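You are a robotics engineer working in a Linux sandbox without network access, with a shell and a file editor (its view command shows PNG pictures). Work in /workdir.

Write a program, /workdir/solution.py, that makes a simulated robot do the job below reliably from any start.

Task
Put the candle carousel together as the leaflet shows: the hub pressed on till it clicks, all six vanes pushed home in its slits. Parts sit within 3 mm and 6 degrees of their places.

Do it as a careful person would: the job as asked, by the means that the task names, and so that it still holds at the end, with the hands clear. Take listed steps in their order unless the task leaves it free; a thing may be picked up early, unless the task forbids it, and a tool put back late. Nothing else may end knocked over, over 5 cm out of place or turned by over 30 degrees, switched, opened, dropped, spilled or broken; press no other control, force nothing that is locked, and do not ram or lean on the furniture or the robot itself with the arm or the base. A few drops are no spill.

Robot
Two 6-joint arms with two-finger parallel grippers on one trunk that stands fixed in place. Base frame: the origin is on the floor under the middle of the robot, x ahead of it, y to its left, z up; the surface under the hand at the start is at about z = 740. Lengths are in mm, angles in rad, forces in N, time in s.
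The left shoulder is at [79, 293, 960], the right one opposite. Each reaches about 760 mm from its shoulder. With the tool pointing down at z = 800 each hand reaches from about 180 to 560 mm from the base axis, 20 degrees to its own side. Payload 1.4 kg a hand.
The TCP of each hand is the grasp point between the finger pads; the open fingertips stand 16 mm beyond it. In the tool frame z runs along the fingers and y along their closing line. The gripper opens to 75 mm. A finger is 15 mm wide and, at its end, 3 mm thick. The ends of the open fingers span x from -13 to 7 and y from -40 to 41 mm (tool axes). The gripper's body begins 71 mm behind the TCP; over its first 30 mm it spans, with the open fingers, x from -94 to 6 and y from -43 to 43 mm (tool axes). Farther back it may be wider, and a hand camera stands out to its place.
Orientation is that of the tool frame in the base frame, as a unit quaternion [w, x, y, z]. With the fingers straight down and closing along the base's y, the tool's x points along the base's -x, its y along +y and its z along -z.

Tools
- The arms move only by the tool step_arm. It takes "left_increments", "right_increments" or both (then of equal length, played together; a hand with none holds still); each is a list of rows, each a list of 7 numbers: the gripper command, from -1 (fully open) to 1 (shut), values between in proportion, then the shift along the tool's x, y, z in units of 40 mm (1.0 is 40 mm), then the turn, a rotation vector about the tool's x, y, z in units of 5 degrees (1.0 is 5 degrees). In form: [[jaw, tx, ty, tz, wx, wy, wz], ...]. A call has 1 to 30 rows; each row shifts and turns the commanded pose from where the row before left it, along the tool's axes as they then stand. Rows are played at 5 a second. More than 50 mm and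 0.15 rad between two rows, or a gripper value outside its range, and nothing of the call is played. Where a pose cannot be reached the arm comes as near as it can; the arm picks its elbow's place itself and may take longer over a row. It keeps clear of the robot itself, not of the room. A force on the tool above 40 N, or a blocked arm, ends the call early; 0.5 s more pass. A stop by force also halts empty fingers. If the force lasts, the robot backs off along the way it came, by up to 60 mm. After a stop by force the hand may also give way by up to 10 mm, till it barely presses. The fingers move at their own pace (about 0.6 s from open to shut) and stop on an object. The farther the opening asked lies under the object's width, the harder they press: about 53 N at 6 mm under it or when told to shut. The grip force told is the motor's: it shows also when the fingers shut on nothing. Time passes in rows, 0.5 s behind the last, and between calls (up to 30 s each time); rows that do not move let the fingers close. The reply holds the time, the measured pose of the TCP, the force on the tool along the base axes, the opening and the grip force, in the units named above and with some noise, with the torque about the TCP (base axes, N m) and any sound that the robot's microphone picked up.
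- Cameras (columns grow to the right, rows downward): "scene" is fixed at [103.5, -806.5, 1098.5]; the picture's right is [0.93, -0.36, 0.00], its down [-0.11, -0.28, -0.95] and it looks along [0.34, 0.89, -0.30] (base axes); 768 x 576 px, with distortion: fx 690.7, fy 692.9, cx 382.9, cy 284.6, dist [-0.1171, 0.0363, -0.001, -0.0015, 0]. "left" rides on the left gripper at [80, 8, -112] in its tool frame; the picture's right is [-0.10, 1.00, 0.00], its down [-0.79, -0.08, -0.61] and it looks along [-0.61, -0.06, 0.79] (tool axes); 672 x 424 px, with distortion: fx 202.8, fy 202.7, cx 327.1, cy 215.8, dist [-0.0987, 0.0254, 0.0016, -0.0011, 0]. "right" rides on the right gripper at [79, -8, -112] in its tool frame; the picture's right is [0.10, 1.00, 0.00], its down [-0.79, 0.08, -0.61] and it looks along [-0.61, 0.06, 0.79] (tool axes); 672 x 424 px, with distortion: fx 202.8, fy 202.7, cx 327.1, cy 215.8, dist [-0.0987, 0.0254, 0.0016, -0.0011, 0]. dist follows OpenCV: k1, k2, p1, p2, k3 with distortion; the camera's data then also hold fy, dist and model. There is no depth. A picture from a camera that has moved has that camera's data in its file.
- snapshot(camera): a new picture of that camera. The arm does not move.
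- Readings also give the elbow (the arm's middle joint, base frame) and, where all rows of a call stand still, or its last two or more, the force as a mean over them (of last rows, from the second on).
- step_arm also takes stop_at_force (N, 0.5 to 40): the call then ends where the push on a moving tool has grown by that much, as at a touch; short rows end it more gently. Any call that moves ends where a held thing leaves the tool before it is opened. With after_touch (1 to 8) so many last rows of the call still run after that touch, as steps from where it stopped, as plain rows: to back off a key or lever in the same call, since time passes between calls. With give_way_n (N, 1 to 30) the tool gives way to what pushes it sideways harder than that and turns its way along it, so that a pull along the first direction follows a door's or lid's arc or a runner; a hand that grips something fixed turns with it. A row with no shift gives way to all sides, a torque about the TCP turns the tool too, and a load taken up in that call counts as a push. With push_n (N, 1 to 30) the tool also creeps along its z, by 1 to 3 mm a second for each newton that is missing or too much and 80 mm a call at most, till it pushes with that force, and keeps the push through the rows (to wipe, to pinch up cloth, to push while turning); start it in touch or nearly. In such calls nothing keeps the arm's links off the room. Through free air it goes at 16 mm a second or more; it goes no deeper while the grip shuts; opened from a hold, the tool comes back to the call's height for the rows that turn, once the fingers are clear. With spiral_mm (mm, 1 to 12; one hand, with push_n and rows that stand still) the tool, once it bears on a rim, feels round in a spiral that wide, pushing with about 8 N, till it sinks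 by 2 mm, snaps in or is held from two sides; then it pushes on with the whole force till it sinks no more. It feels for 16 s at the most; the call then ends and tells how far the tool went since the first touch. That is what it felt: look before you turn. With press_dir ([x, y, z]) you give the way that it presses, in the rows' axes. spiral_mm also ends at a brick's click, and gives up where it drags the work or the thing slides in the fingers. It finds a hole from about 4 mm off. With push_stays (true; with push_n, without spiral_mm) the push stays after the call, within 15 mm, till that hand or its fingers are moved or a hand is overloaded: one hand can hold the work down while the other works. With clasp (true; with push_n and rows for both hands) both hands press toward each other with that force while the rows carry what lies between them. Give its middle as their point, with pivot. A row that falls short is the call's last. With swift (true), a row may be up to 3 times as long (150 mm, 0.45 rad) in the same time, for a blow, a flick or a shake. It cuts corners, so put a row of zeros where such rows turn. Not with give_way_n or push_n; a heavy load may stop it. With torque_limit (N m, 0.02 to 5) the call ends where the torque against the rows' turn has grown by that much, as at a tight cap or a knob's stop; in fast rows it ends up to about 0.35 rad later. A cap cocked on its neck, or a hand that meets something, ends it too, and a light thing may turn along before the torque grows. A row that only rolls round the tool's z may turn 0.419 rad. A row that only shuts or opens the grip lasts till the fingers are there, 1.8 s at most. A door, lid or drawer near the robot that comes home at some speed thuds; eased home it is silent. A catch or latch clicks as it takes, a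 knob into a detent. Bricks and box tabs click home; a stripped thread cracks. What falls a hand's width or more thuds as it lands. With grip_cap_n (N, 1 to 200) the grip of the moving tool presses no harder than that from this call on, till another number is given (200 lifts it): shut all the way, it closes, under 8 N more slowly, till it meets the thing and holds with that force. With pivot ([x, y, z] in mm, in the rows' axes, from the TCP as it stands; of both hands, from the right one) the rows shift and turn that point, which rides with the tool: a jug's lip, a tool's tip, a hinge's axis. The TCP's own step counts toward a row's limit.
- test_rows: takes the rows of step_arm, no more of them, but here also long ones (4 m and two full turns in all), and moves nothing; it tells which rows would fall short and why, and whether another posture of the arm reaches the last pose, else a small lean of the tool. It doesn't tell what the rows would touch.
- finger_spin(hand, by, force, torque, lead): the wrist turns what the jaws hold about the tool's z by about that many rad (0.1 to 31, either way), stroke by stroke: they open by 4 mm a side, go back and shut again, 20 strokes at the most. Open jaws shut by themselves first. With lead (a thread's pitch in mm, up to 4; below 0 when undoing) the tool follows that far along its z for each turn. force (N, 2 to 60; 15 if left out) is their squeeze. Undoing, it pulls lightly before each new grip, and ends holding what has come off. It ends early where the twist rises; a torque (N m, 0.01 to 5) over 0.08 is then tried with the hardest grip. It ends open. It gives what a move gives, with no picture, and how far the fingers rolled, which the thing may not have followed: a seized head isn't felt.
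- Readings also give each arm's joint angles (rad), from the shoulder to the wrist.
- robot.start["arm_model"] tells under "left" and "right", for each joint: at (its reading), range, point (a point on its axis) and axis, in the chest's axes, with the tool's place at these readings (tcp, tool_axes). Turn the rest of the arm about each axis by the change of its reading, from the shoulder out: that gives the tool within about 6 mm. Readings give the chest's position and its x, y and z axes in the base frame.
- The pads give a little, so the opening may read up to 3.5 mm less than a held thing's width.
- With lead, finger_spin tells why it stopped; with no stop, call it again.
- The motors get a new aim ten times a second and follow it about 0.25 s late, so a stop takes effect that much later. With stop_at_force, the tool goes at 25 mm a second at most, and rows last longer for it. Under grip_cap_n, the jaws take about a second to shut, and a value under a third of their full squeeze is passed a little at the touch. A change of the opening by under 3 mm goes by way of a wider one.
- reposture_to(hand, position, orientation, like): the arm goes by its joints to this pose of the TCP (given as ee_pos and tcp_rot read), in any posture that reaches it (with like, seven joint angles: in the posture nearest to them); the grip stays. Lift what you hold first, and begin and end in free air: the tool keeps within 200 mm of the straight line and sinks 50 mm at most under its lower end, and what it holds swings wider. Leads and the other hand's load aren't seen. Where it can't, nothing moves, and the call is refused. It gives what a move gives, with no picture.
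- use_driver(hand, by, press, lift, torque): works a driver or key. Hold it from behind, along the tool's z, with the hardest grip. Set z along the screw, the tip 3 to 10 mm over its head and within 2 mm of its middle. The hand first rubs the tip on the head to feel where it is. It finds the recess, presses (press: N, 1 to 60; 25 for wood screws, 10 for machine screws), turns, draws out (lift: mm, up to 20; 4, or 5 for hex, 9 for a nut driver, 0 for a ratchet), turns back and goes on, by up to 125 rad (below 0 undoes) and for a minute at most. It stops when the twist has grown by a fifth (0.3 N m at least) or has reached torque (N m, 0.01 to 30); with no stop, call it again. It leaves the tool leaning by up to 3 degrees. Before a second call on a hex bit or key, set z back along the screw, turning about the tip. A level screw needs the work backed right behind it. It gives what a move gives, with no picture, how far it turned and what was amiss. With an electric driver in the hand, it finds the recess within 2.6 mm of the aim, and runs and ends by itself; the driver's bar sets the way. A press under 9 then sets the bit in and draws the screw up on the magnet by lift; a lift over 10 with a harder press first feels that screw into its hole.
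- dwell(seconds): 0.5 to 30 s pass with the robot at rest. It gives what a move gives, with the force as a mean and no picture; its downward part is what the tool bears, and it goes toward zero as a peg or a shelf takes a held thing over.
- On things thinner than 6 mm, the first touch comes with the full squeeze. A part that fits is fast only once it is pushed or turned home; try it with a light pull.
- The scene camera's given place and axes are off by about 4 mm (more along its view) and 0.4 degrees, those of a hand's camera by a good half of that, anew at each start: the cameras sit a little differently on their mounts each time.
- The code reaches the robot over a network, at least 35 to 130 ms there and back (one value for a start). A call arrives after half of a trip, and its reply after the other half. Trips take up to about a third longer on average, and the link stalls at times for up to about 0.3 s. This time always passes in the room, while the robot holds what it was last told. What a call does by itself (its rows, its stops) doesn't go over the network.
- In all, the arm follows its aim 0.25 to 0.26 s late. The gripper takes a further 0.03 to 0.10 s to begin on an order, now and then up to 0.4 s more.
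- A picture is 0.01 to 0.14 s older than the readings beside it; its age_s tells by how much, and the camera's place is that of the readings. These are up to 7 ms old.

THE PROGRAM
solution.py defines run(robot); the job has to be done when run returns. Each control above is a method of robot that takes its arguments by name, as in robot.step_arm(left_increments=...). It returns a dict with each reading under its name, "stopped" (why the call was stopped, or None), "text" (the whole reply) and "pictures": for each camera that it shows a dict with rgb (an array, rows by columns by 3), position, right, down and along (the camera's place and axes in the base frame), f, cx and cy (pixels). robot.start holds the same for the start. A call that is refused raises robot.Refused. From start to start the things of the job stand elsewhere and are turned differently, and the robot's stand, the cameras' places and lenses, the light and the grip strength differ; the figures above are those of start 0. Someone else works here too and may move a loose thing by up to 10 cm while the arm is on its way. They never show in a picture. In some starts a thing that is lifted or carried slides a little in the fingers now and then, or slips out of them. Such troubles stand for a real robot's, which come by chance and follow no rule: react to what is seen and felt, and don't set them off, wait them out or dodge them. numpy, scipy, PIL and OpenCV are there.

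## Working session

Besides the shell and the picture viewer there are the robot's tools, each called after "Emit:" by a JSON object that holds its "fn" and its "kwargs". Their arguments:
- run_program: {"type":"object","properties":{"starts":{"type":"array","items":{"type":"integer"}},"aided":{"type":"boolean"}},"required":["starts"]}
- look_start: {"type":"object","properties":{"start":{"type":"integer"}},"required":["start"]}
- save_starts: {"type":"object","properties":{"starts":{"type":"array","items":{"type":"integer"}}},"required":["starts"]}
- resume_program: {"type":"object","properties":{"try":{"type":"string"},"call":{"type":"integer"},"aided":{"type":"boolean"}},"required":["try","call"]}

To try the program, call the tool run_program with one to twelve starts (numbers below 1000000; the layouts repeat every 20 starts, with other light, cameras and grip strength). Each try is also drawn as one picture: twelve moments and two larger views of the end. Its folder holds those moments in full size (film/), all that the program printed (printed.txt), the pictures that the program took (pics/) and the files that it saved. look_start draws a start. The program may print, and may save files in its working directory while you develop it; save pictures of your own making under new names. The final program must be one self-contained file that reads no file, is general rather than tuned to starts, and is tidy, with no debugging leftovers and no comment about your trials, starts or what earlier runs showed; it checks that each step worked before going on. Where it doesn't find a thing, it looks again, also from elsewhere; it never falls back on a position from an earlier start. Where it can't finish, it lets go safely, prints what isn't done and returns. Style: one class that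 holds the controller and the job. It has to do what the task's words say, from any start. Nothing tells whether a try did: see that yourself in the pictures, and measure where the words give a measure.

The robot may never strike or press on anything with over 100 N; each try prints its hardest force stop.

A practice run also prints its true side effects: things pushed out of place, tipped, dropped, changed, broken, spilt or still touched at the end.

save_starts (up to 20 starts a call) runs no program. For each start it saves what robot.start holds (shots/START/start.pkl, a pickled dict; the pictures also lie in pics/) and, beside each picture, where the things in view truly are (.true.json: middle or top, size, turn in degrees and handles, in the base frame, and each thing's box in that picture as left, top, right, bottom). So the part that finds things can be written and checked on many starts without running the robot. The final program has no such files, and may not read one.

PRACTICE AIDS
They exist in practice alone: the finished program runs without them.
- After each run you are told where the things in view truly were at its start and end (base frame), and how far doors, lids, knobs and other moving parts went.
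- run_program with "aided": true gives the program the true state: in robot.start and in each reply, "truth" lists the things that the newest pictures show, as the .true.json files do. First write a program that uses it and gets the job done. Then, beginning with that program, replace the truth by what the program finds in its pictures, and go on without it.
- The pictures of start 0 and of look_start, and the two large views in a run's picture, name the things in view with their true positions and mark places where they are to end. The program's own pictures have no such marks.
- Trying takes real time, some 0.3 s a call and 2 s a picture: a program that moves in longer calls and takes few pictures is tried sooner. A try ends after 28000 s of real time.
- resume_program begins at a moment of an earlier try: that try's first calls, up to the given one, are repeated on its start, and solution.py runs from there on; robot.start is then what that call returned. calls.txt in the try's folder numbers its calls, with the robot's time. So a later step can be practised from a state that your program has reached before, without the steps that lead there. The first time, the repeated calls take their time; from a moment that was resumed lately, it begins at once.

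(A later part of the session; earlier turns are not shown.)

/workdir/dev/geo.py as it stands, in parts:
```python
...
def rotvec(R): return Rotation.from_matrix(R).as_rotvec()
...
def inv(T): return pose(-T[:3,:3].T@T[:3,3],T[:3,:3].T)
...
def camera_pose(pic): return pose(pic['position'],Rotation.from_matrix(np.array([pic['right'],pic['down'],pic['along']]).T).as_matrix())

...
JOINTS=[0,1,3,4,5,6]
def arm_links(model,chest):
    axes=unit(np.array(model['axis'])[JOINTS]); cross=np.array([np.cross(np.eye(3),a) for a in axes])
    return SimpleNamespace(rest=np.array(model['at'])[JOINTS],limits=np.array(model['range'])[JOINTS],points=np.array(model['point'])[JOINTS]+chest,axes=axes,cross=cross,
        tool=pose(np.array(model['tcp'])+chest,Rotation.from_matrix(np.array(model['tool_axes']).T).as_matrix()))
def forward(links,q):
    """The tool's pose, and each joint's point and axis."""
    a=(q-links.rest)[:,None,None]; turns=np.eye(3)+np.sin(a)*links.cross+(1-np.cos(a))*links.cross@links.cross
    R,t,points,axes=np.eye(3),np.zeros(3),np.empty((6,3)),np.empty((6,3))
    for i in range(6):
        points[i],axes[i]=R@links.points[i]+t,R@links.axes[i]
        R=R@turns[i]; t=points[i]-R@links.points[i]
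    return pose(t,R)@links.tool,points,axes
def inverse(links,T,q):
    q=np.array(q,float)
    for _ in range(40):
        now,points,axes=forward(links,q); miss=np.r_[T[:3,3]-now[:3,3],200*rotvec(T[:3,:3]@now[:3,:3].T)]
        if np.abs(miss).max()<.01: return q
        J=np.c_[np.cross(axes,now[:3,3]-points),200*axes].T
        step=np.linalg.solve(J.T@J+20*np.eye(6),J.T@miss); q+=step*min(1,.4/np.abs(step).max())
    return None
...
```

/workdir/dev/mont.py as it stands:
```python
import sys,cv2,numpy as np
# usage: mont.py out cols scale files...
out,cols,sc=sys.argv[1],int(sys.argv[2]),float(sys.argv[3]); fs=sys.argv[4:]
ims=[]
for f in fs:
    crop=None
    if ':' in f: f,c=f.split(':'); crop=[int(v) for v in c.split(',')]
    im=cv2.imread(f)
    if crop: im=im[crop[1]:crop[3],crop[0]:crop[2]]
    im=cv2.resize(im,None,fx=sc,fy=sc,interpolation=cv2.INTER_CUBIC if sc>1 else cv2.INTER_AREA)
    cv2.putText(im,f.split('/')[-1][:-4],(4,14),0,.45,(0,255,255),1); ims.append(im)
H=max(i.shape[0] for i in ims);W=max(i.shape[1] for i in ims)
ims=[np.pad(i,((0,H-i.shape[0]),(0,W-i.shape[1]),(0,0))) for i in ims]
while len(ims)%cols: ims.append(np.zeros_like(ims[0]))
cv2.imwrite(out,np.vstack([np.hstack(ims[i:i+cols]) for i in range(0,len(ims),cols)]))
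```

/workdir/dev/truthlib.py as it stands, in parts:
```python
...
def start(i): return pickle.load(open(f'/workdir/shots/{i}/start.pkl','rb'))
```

View /workdir/v/leaf.png

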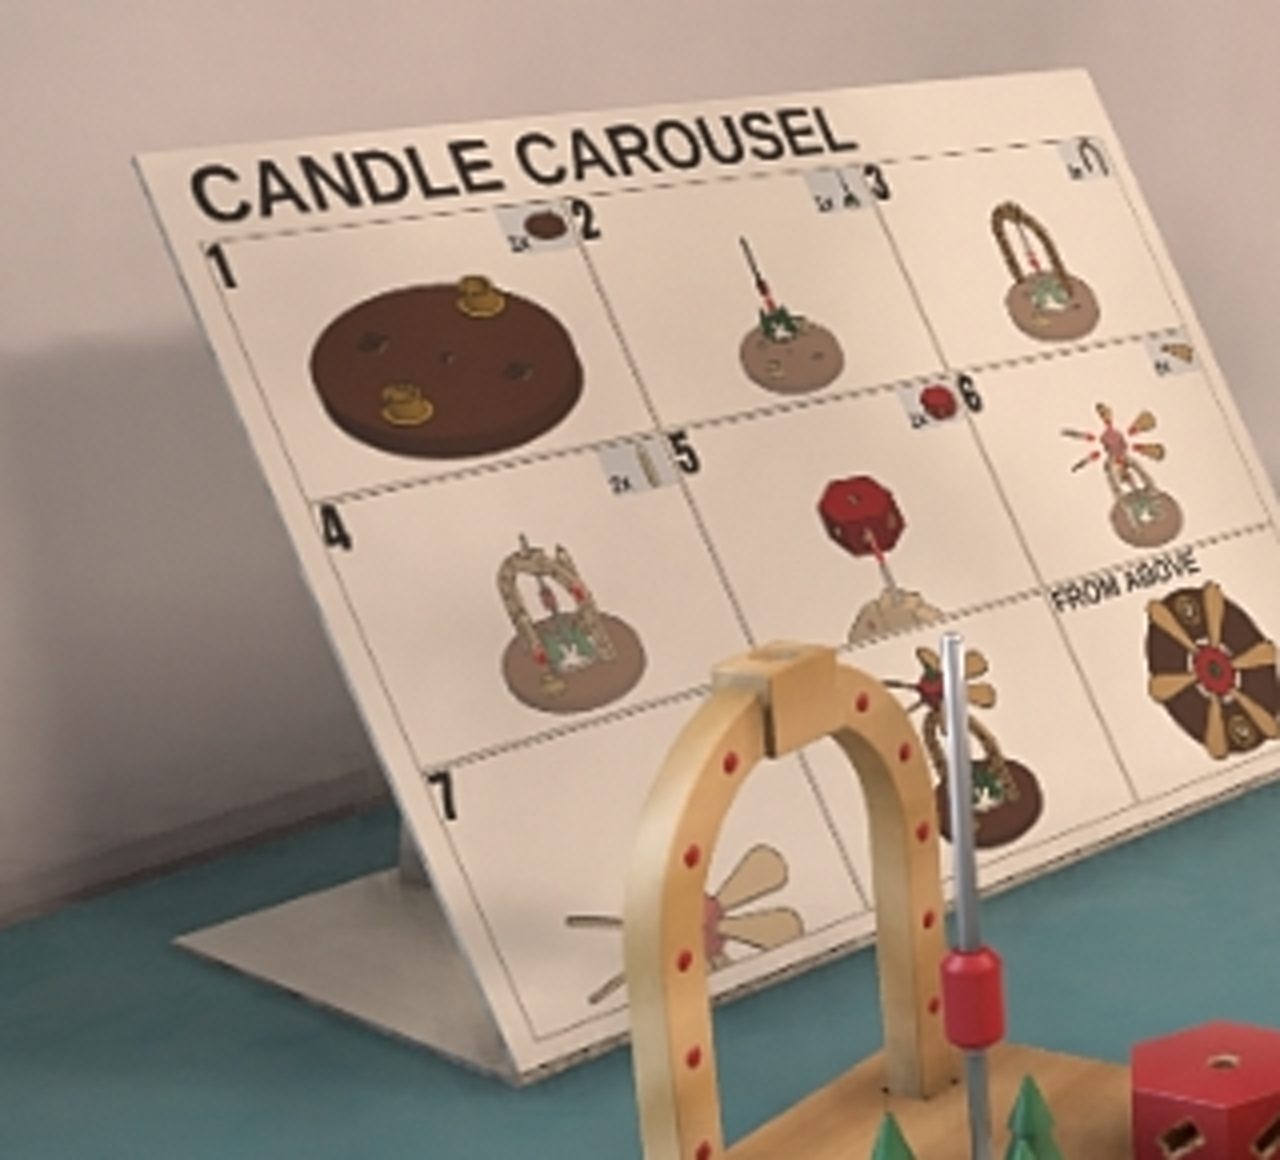

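View /workdir/v/parts.png

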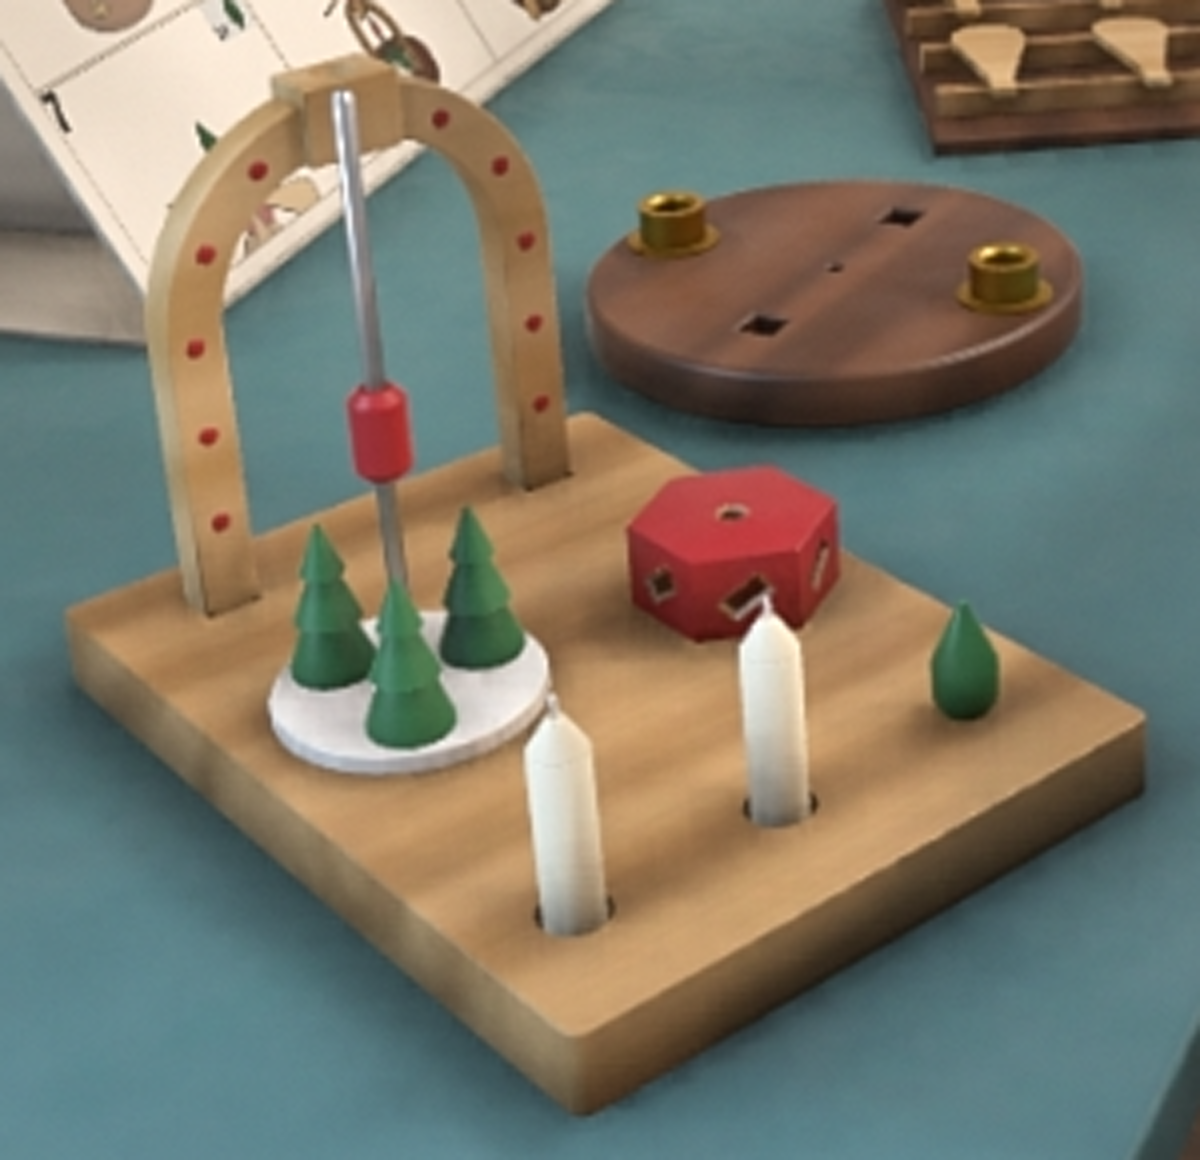

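```bash
cd /workdir; python3 -c "
import pickle,numpy as np
s=pickle.load(open('shots/0/start.pkl','rb'))
print(s.keys()); print(s['text'][:3000]); 
import pprint; pprint.pprint(s['arm_model'],compact=True,width=200)
print({k:(v if k!='rgb' else v.shape) for k,v in s['pictures']['left'].items()})
L=pickle.load(open('runs/003_start0/log.pkl','rb'))
print(L[1]['text']); print(L[1].keys())
"; cat runs/004_start0/printed.txt; cat dev/fingers.py
```

```text
dict_keys(['stopped', 'text', 'time_s', 'left_ee_pos', 'left_tcp_rot', 'left_contact_force', 'left_wrist_torque', 'left_opening', 'left_grip_force', 'left_joint angles', 'left_elbow', 'right_ee_pos', 'right_tcp_rot', 'right_contact_force', 'right_wrist_torque', 'right_opening', 'right_grip_force', 'right_joint angles', 'right_elbow', 'chest position', 'chest axes', 'pictures', 'arm_model'])
time_s: 0.0
left_ee_pos: [348.8, 183.9, 962.6]
left_tcp_rot: [0.0, 0.003, 1.0, -0.003]
left_contact_force: [-0.6, 0.4, 0.0]
left_wrist_torque: [0.02, -0.01, -0.01]
left_opening: 75.3
left_grip_force: 0.3
left_joint angles: [0.333, 0.307, 0.0, 1.539, 1.293, 1.564, 0.328]
left_elbow: [153.5, 267.1, 1208.7]
right_ee_pos: [315.8, -108.8, 962.9]
right_tcp_rot: [0.001, -0.002, 1.0, 0.003]
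right_contact_force: [-0.4, 0.3, -0.5]
right_wrist_torque: [0.01, -0.01, -0.01]
right_opening: 74.7
right_grip_force: 0.1
right_joint angles: [0.565, 0.318, 0.0, 1.524, 1.295, 1.566, 0.562]
right_elbow: [146.1, -243.0, 1211.1]
chest position: [0.2, -0.1, 960.1]
chest axes: [[1.0, 0.0, 0.0], [0.0, 1.0, 0.0], [0.0, 0.0, 1.0]]
{'left': {'at': [0.33283, 0.30718, 0.0, 1.53886, 1.29294, 1.56364, 0.3283],
          'axis': [[0.0, 0.0, -1.0], [0.3268, 0.9451, 0.0], [0.0, 0.0, 0.0], [0.3268, 0.9451, 0.0], [0.3268, 0.9451, 0.0], [0.9451, -0.3268, 0.0027], [-0.0002, 0.0077, 1.0]],
          'point': [[60.0, 300.0, -40.9], [78.9, 293.4, 0.0], [78.9, 293.4, 0.0], [154.3, 267.4, 251.6], [392.6, 185.0, 242.8], [430.1, 172.0, 168.9], [392.8, 184.7, 133.5]],
          'range': [[-2.58309, 3.01942], [-1.53589, 2.05949], [0.0, 0.0], [0.03491, 3.05433], [-1.53589, 1.53589], [0.03491, 3.10669], [-2.05949, 2.05949]],
          'slides': [False, False, False, False, False, False, False],
          'tcp': [348.8, 183.9, 2.5],
          'tool_axes': [[-1.0, 0.0046, -0.0003], [0.0046, 1.0, -0.0076], [0.0002, -0.0077, -1.0]]},
 'right': {'at': [0.56549, 0.31748, 0.0, 1.5235, 1.29556, 1.56573, 0.56165],
           'axis': [[0.0, 0.0, 1.0], [-0.5358, 0.8443, 0.0], [0.0, 0.0, 0.0], [-0.5358, 0.8443, 0.0], [-0.5358, 0.8443, 0.0], [-0.8443, -0.5358, -0.0051], [0.0016, 0.007, -1.0]],
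           'point': [[60.0, -300.0, -40.9], [76.9, -289.3, 0.0], [76.9, -289.3, 0.0], [146.5, -245.1, 250.8], [359.3, -110.0, 243.3], [393.0, -88.7, 169.5], [359.7, -109.6, 134.0]],
           'range': [[-2.58309, 3.01942], [-1.53589, 2.05949], [0.0, 0.0], [0.03491, 3.05433], [-1.53589, 1.53589], [0.03491, 3.10669], [-2.05949, 2.05949]],
           'slides': [False, False, False, False, False, False, False],
           'tcp': [315.9, -108.8, 2.9],
           'tool_axes': [[-1.0, -0.0038, -0.0016], [-0.0038, 1.0, 0.007], [0.0016, 0.007, -1.0]]}}
{'position': array([ 269.2,  193.7, 1073.8]), 'right': array([ 0.0999,  0.995 , -0.006 ]), 'down': array([ 0.7867, -0.0752,  0.6127]), 'along': array([ 0.6092, -0.0659, -0.7902]), 'f': 202.8, 'cx': 327.1, 'cy': 215.8, 'fy': 202.7, 'dist': array([-0.0987,  0.0254,  0.0016, -0.0011,  0.    ]), 'model': 'radial', 'age_s': 0.014, 'rgb': (424, 672, 3)}
time_s: 3.8
left_ee_pos: [348.7, 183.7, 962.6]
left_tcp_rot: [0.0, 0.003, 1.0, -0.004]
left_contact_force: [-0.8, 0.9, 0.0]
left_wrist_torque: [-0.03, -0.02, 0.03]
left_opening: 75.3
left_grip_force: 0.1
left_joint angles: [0.333, 0.307, 0.0, 1.539, 1.293, 1.564, 0.328]
left_elbow: [153.5, 267.1, 1208.7]
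right_ee_pos: [270.9, -399.1, 1018.4]
right_tcp_rot: [0.086, 0.175, 0.981, -0.016]
right_contact_force: [1.7, 0.0, -0.4]
right_wrist_torque: [-0.06, -0.01, -0.02]
right_opening: 74.7
right_grip_force: 0.0
right_joint angles: [-0.433, -0.133, 0.0, 1.78, 1.318, 1.559, -0.079]
right_elbow: [47.1, -292.9, 1222.8]
right joints allow a turn about the tool's z of: [2.269, -2.094]
chest position: [0.2, -0.1, 960.1]
chest axes: [[1.0, 0.0, 0.0], [0.0, 1.0, 0.0], [0.0, 0.0, 1.0]]
dict_keys(['stopped', 'text', 'time_s', 'left_ee_pos', 'left_tcp_rot', 'left_contact_force', 'left_wrist_torque', 'left_opening', 'left_grip_force', 'left_joint angles', 'left_elbow', 'right_ee_pos', 'right_tcp_rot', 'right_contact_force', 'right_wrist_torque', 'right_opening', 'right_grip_force', 'right_joint angles', 'right_elbow', 'chest position', 'chest axes', 'truth', 'arm_model', "right joints allow a turn about the tool's z of", 'pictures', 'tag', 'cmd', 'hand'])
cmd [380.  80. 900.] err [-0.2  0.8 -1.3] [0.  0.5 0.4] dq [-3.  5. -3.  5. -2.  6.] F [3.0, -2.3, 0.0] [-0.02, 0.05, -0.03] []
cmd [400.  40. 800.] err [-0.8 -0.1  1.8] [-0.1  0.  -0.2] dq [ 1. -7.  2.  4. -3. -2.] F [0.4, 0.3, 1.6] [0.01, 0.06, -0.01] []
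cmd [400.  40. 780.] err [ 0.6 -0.1  1.5] [-0.1  0.  -0.1] dq [-2. -3. -2.  4. -3. -2.] F [0.7, -0.1, 1.4] [0.01, 0.09, 0.0] []
cmd [400.  40. 775.] err [ 0.4 -1.1  3.2] [-0.3 -0.2 -0.1] dq [ 0. -8. -0.  3. -3. -1.] F [-0.5, 1.4, 8.7] [0.02, 0.1, -0.04] []
cmd [400.  40. 770.] err [ 3.  -2.6  7.4] [-0.7 -0.7 -0.1] dq [ -1. -16.  -4.   3.  -3.  -0.] F [-5.5, 4.2, 17.6] [0.01, 0.11, -0.02] []
cmd [400.  40. 765.] err [ 6.4 -5.4 11.1] [-1.2 -1.5 -0.1] dq [  0. -21.  -8.  -5.  -1.  -1.] F [-6.4, 5.2, 24.6] [0.02, 0.1, -0.02] []
cmd [400.  40. 760.] err [11.  -9.2 14.8] [-2.2 -2.6 -0.2] dq [  0. -24.  -9. -26.  -4.  -2.] F [-6.7, 5.9, 27.4] [0.03, 0.06, -0.04] []
STOP stopped in row 4 (left hand): the force on the tool passed its limit at 43 N (the readings are from after the stop); the commanded pose is now the measured one []
cmd [419.4  27.2 777.3] err [0. 0. 0.] [0. 0. 0.] dq [0. 0. 0. 0. 0. 0.] F [-5.4, 5.1, 12.3] [0.06, 0.09, 0.04] []
STOP stopped in row 8 (left hand): the force on the tool passed its limit at 41 N (the readings are from after the stop); the commanded pose is now the measured one []
cmd [425.7  22.9 777.8] err [0. 0. 0.] [0. 0. 0.] dq [0. 0. 0. 0. 0. 0.] F [-5.7, 5.2, 10.8] [0.0, -0.02, 0.01] []
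cmd [400.  40. 760.] err [ 22.1 -15.1  14.7] [-3.8 -5.5 -0.2] dq [  -2.   -9.   -4. -103.    2.   -7.] F [-0.1, 1.1, 17.4] [0.02, 0.0, 0.02] []
cmd [400.  40. 775.] err [12.6 -8.8  3.3] [-2.  -3.  -0.3] dq [ -1.   9.  -3. -70.   1.  -7.] F [3.1, -1.4, 2.0] [-0.05, -0.09, -0.04] []
cmd [400.  40. 790.] err [-3.9  4.  -9. ] [ 1.   1.3 -0.2] dq [-2. 20.  1.  7. -1. -4.] F [-0.3, 0.1, -2.6] [0.07, -0.08, 0.05] []
push_n
cmd [400.  40. 778.] err [-3.9  3.4 -0.8] [ 1.   1.1 -0.1] dq [-0. -1. -6. 33. -0. -3.] F [-4.3, 4.4, 19.3] [0.09, 0.12, 0.03] []
cmd [400.  40. 778.] err [-3.5  3.2 -0.4] [ 0.9  1.  -0.3] dq [-1. -2. -5. 30. -2. -6.] F [-3.6, 2.5, 15.5] [0.08, 0.1, -0.03] []
cmd [400.  40. 778.] err [-3.5  3.2 -0.4] [ 0.9  1.  -0.3] dq [-1. -2. -5. 30. -2. -6.] F [-2.6, 2.3, 15.2] [0.11, 0.07, 0.01] []
cmd [400.  40. 800.] err [-3.5  4.7 -6.8] [ 1.   1.3 -0.2] dq [-4. 14.  0. 14. -2. -6.] F [-0.1, -0.5, -1.9] [0.0, -0.04, 0.05] []
stop
STOP stopped in row 3 (left hand): the force on the tool changed by as much as was asked; the commanded pose now lies on the row's line, as far along as the tool got []
cmd [395.5  43.9 790.8] err [0. 0. 0.] [0. 0. 0.] dq [0. 0. 0. 0. 0. 0.] F [-1.9, 1.2, 0.3] [-0.02, 0.0, -0.01] []
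cmd [395.5  43.9 790.8] err [ 0.3 -0.1  0.2] [0. 0. 0.] dq [-0.  0. -2.  1. -0. -0.] F [-2.0, 0.5, -1.4] [-0.03, -0.05, 0.03] []
cmd [400.  40. 800.] err [-0.1 -0.1 -0.7] [-0.2  0.1  0.1] dq [-1.  1.  2. -4. -1.  3.] F [0.0, -0.4, -2.9] [-0.03, -0.06, -0.03] []
side
cmd [305.  60. 800.] err [-1.4  0.5  0.7] [-0.1  0.7 -0.1] dq [ -4.  -3.  -3.  14. -12.   1.] F [3.0, -1.9, -2.2] [0.01, 0.04, -0.05] []
cmd [305.  60. 762.] err [-0.5 -0.7  1.2] [-0.2  0.5  0.1] dq [-2. -3. -5. 13. -9.  4.] F [-0.4, -0.7, 2.2] [0.02, 0.09, -0.02] []
cmd [311.  58. 762.] err [-0.7 -1.9  1.8] [-0.5  0.3  0.3] dq [ 1. -5. -2.  6. -5. 10.] F [-2.2, 1.1, 1.3] [-0.06, -0.02, 0.02] []
cmd [317.  56. 762.] err [ 0.8 -1.6  1.9] [-0.5  0.   0.4] dq [-1. -4. -3.  3. -2.  9.] F [-2.2, 1.3, 1.7] [-0.04, -0.03, 0.05] []
cmd [323.  54. 762.] err [-3.1  0.1  1.4] [-0.3  0.8  0.3] dq [ -0.  -9.   2.  14. -10.  11.] F [-4.9, 3.7, 7.1] [-0.1, -0.18, 0.06] []
cmd [329.  52. 762.] err [-9.3  2.3 -0.3] [0.3 2.3 0. ] dq [  2. -10.   1.  43. -20.  15.] F [-8.3, 4.4, 10.6] [-0.06, -0.15, 0.04] []
cmd [335.  50. 762.] err [-14.8   4.4  -0.5] [0.9 3.7 0.1] dq [  5. -14.  -0.  73. -27.  21.] F [-10.4, 6.4, 15.8] [-0.13, -0.2, 0.06] []
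cmd [341.  48. 762.] err [-20.5   6.7  -0.7] [ 1.2  5.  -0.2] dq [  5. -20.   2.  98. -38.  22.] F [-14.4, 7.4, 24.3] [-0.16, -0.3, 0.05] []
cmd [305.  60. 762.] err [-1.5  0.1  0.3] [-0.1  0.8 -0. ] dq [ -3.  -2.  -4.  14. -12.   2.] F [2.5, -0.8, -2.1] [0.04, 0.05, -0.08] []
cmd [305.  60. 860.] err [-0.2 -0.9 -0.6] [-0.4  0.5 -0.2] dq [ -4.   3.  -1.  -2. -14.  -2.] F [0.2, 0.2, -2.2] [-0.03, 0.01, -0.01] []
import sys; sys.path.insert(0,'/workdir/dev')
from calib import *
from cal2 import quatpose,hand
import json
D=dict(DIM);D.update(json.load(open('dev/dim.json')));S={k:shape(v) for k,v in parts(D).items()}
out={'left':[],'right':[]};Ms={'left':[],'right':[]}
for i in range(20):
    s=start(i)
    for h in out:
        pic=s['pictures'][h];m=s['arm_model'][h];T=pose(s[h+'_ee_pos'],Rotation.from_matrix(np.array(m['tool_axes']).T).as_matrix());M=inv(T)@camera_pose(pic);Ms[h].append(np.r_[M[:3,3],np.degrees(rotvec(M[:3,:3]))])
        C,pts,res,W=fitcam(pic,M,hand(S,np.eye(4),s[h+'_opening']),[0,1],sched=(10,6,3,2.5),prior=(2.5,.003),spacing=2)
        out[h].append(np.r_[C[:3,3]-M[:3,3],W.mean(),s[h+'_opening']])
for h in out: print(h,np.mean(out[h],0),np.std(out[h],0),np.mean(Ms[h],0),np.std(Ms[h],0))
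# leaflet
th=np.radians(62)
def leaf(p): return shape([(apply(at(0,p[0],0)@rx(p[1]),box(-210,210,0,p[2],-1.5,0)),WHITE)])
s=start(0);pic=s['pictures']['scene'];Dt=truth(0)
C=fitcam(pic,camera_pose(pic),[(S[k],truth_pose(t)) for k in HALF for t in Dt[k]]+[(TAB,np.eye(4))],range(15),prior=(4,.007))[0]
from scipy.optimize import least_squares
uv=np.array([[412,47],[1120,178],[565,1105],[50,678]])/4+[465,110]-.375
def corners(p,T): return apply(T@at(0,p[0],0)@rx(p[1]),[[-210,p[2],0],[210,p[2],0],[210,0,0],[-210,0,0]])
r=least_squares(lambda p:(project(pic,apply(inv(C),corners(p,at(724,-43,740)@rz(-98))))-uv).ravel(),[-96,60,300]);print(r.x,r.fun)
F=leaf(r.x);rng=np.random.default_rng(0)
for i in range(20):
    pic=start(i)['pictures']['scene'];C=camera_pose(pic);im=pic['rgb'].astype(np.float32);g=cv2.GaussianBlur(im.mean(2),(0,0),1.2);tb=classify(cv2.GaussianBlur(im,(0,0),1))[TABLE]
    u=np.linspace(0,1,20)[:,None];cs=corners(r.x,np.eye(4));mid=cs.mean(0);E=np.vstack([cs[k]*(1-u)+cs[(k+1)%4]*u for k in range(4)]);n=unit(mid-E)*6
    def score(P):
        c,s_=np.cos(np.radians(P[:,2:])),np.sin(np.radians(P[:,2:]));v=[]
        for X in(E+n,E-n):
            q=project(pic,apply(inv(C),np.stack([P[:,:1]+c*X[:,0]-s_*X[:,1],P[:,1:2]+s_*X[:,0]+c*X[:,1],740+X[:,2]+0*c],-1))).astype(int);v.append((g-80*tb)[q[...,1].clip(0,575),q[...,0].clip(0,767)])
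        return np.sqrt(np.clip(v[0]-v[1],0,None)).mean(1)
    P=rng.uniform([640,-250,-115],[830,300,-65],(40000,3))
    for sc in(8,4,2): b=P[np.argsort(-score(P))[:30]];P=np.repeat(b,100,0)+rng.normal(size=(3000,3))*[sc,sc,sc/4]
    b=P[score(P).argmax()];foot=corners(r.x,at(b[0],b[1],740)@rz(b[2]))[2:,:2];print(i,b.round(),foot.round().tolist(),end=' | ')
```

```bash
cd /workdir; cat > /tmp/c1.py <<'E'
import sys; sys.path.insert(0,'/workdir/dev')
from geo import *; import pickle
np.set_printoptions(precision=2,suppress=True,linewidth=170)
for run in('runs/003_start0','runs/003_start13'):
  L=pickle.load(open(run+'/log.pkl','rb')); s=L[0]
  for h in('left','right'):
    K=arm_links(s['arm_model'][h],np.array([0,0,960.])); M=inv(K.tool)@camera_pose(s['pictures'][h]); E=[];F=[];G=[]
    for d in L:
        q=np.array(d[h+'_joint angles'])[JOINTS]; T=forward(K,q)[0]; r=d[h+'_tcp_rot']; R=Rotation.from_quat([*r[1:],r[0]]).as_matrix()
        E.append(np.r_[T[:3,3]-d[h+'_ee_pos'],1000*rotvec(T[:3,:3]@R.T)])
        if h in d['pictures']:
            U=camera_pose(d['pictures'][h])@inv(M); F.append(np.r_[U[:3,3]-d[h+'_ee_pos'],1000*rotvec(U[:3,:3]@R.T)]); G.append(1000*(inverse(K,U,q)-q))
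    print(run,h,np.mean(E,0),np.std(E,0),'\n  cam',np.mean(F,0),np.std(F,0),'\n  q',np.mean(G,0),np.std(G,0))
print([ (d['tag'],d.get('cam')) for d in L[:12]])
E
python3 /tmp/c1.py; python3 dev/mont.py v/m.png 3 0.75 runs/003_start0/pics/{004,014,029,044,064,075}_left.png
```

```text
runs/003_start0 left [ 0.13  0.04  0.04  0.46 -0.6  -0.52] [0.37 0.22 0.23 0.86 1.54 1.27] 
  cam [-0.33  0.35  0.05  1.05  0.15 -0.27] [0.52 0.37 0.21 1.06 1.08 0.91] 
  q [ 0.07 -1.37  1.84 -0.12  0.66 -0.41] [0.95 1.95 3.56 1.22 0.7  0.82]
runs/003_start0 right [-0.03 -0.1   0.06 -0.86 -0.1  -0.83] [0.19 0.18 0.17 0.82 1.1  0.91] 
  cam [-0.11  0.17 -0.14  1.15 -0.31 -0.49] [0.22 0.18 0.22 0.9  1.12 0.58] 
  q [ 0.17 -0.82  2.4  -2.53 -0.83  0.46] [0.86 2.   3.21 1.97 0.8  0.75]
runs/003_start13 left [ 0.05 -0.06 -0.01 -0.06 -0.33  0.12] [0.22 0.23 0.2  1.16 1.44 0.92] 
  cam [-0.5   0.56  0.02 -0.35 -0.16 -0.02] [0.53 0.55 0.3  0.89 1.29 0.85] 
  q [-0.52 -3.9   5.85 -2.4  -0.32 -0.49] [0.95 3.37 5.76 3.32 0.72 0.96]
runs/003_start13 right [ 0.01 -0.09  0.1   0.01  0.09 -0.24] [0.22 0.19 0.27 0.87 0.93 0.76] 
  cam [ 0.    0.14  0.05 -0.4  -0.06  0.04] [0.2  0.19 0.21 0.82 0.65 0.66] 
  q [ 0.48  0.42 -0.6   0.14  0.17  0.27] [0.73 0.95 1.52 1.03 0.67 0.79]
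[('start', None), ('move', None), ('move', None), ('pic', 'left'), ('move', None), ('pic', 'left'), ('move', None), ('pic', 'left'), ('move', None), ('pic', 'left'), ('move', None), ('pic', 'left')]
```

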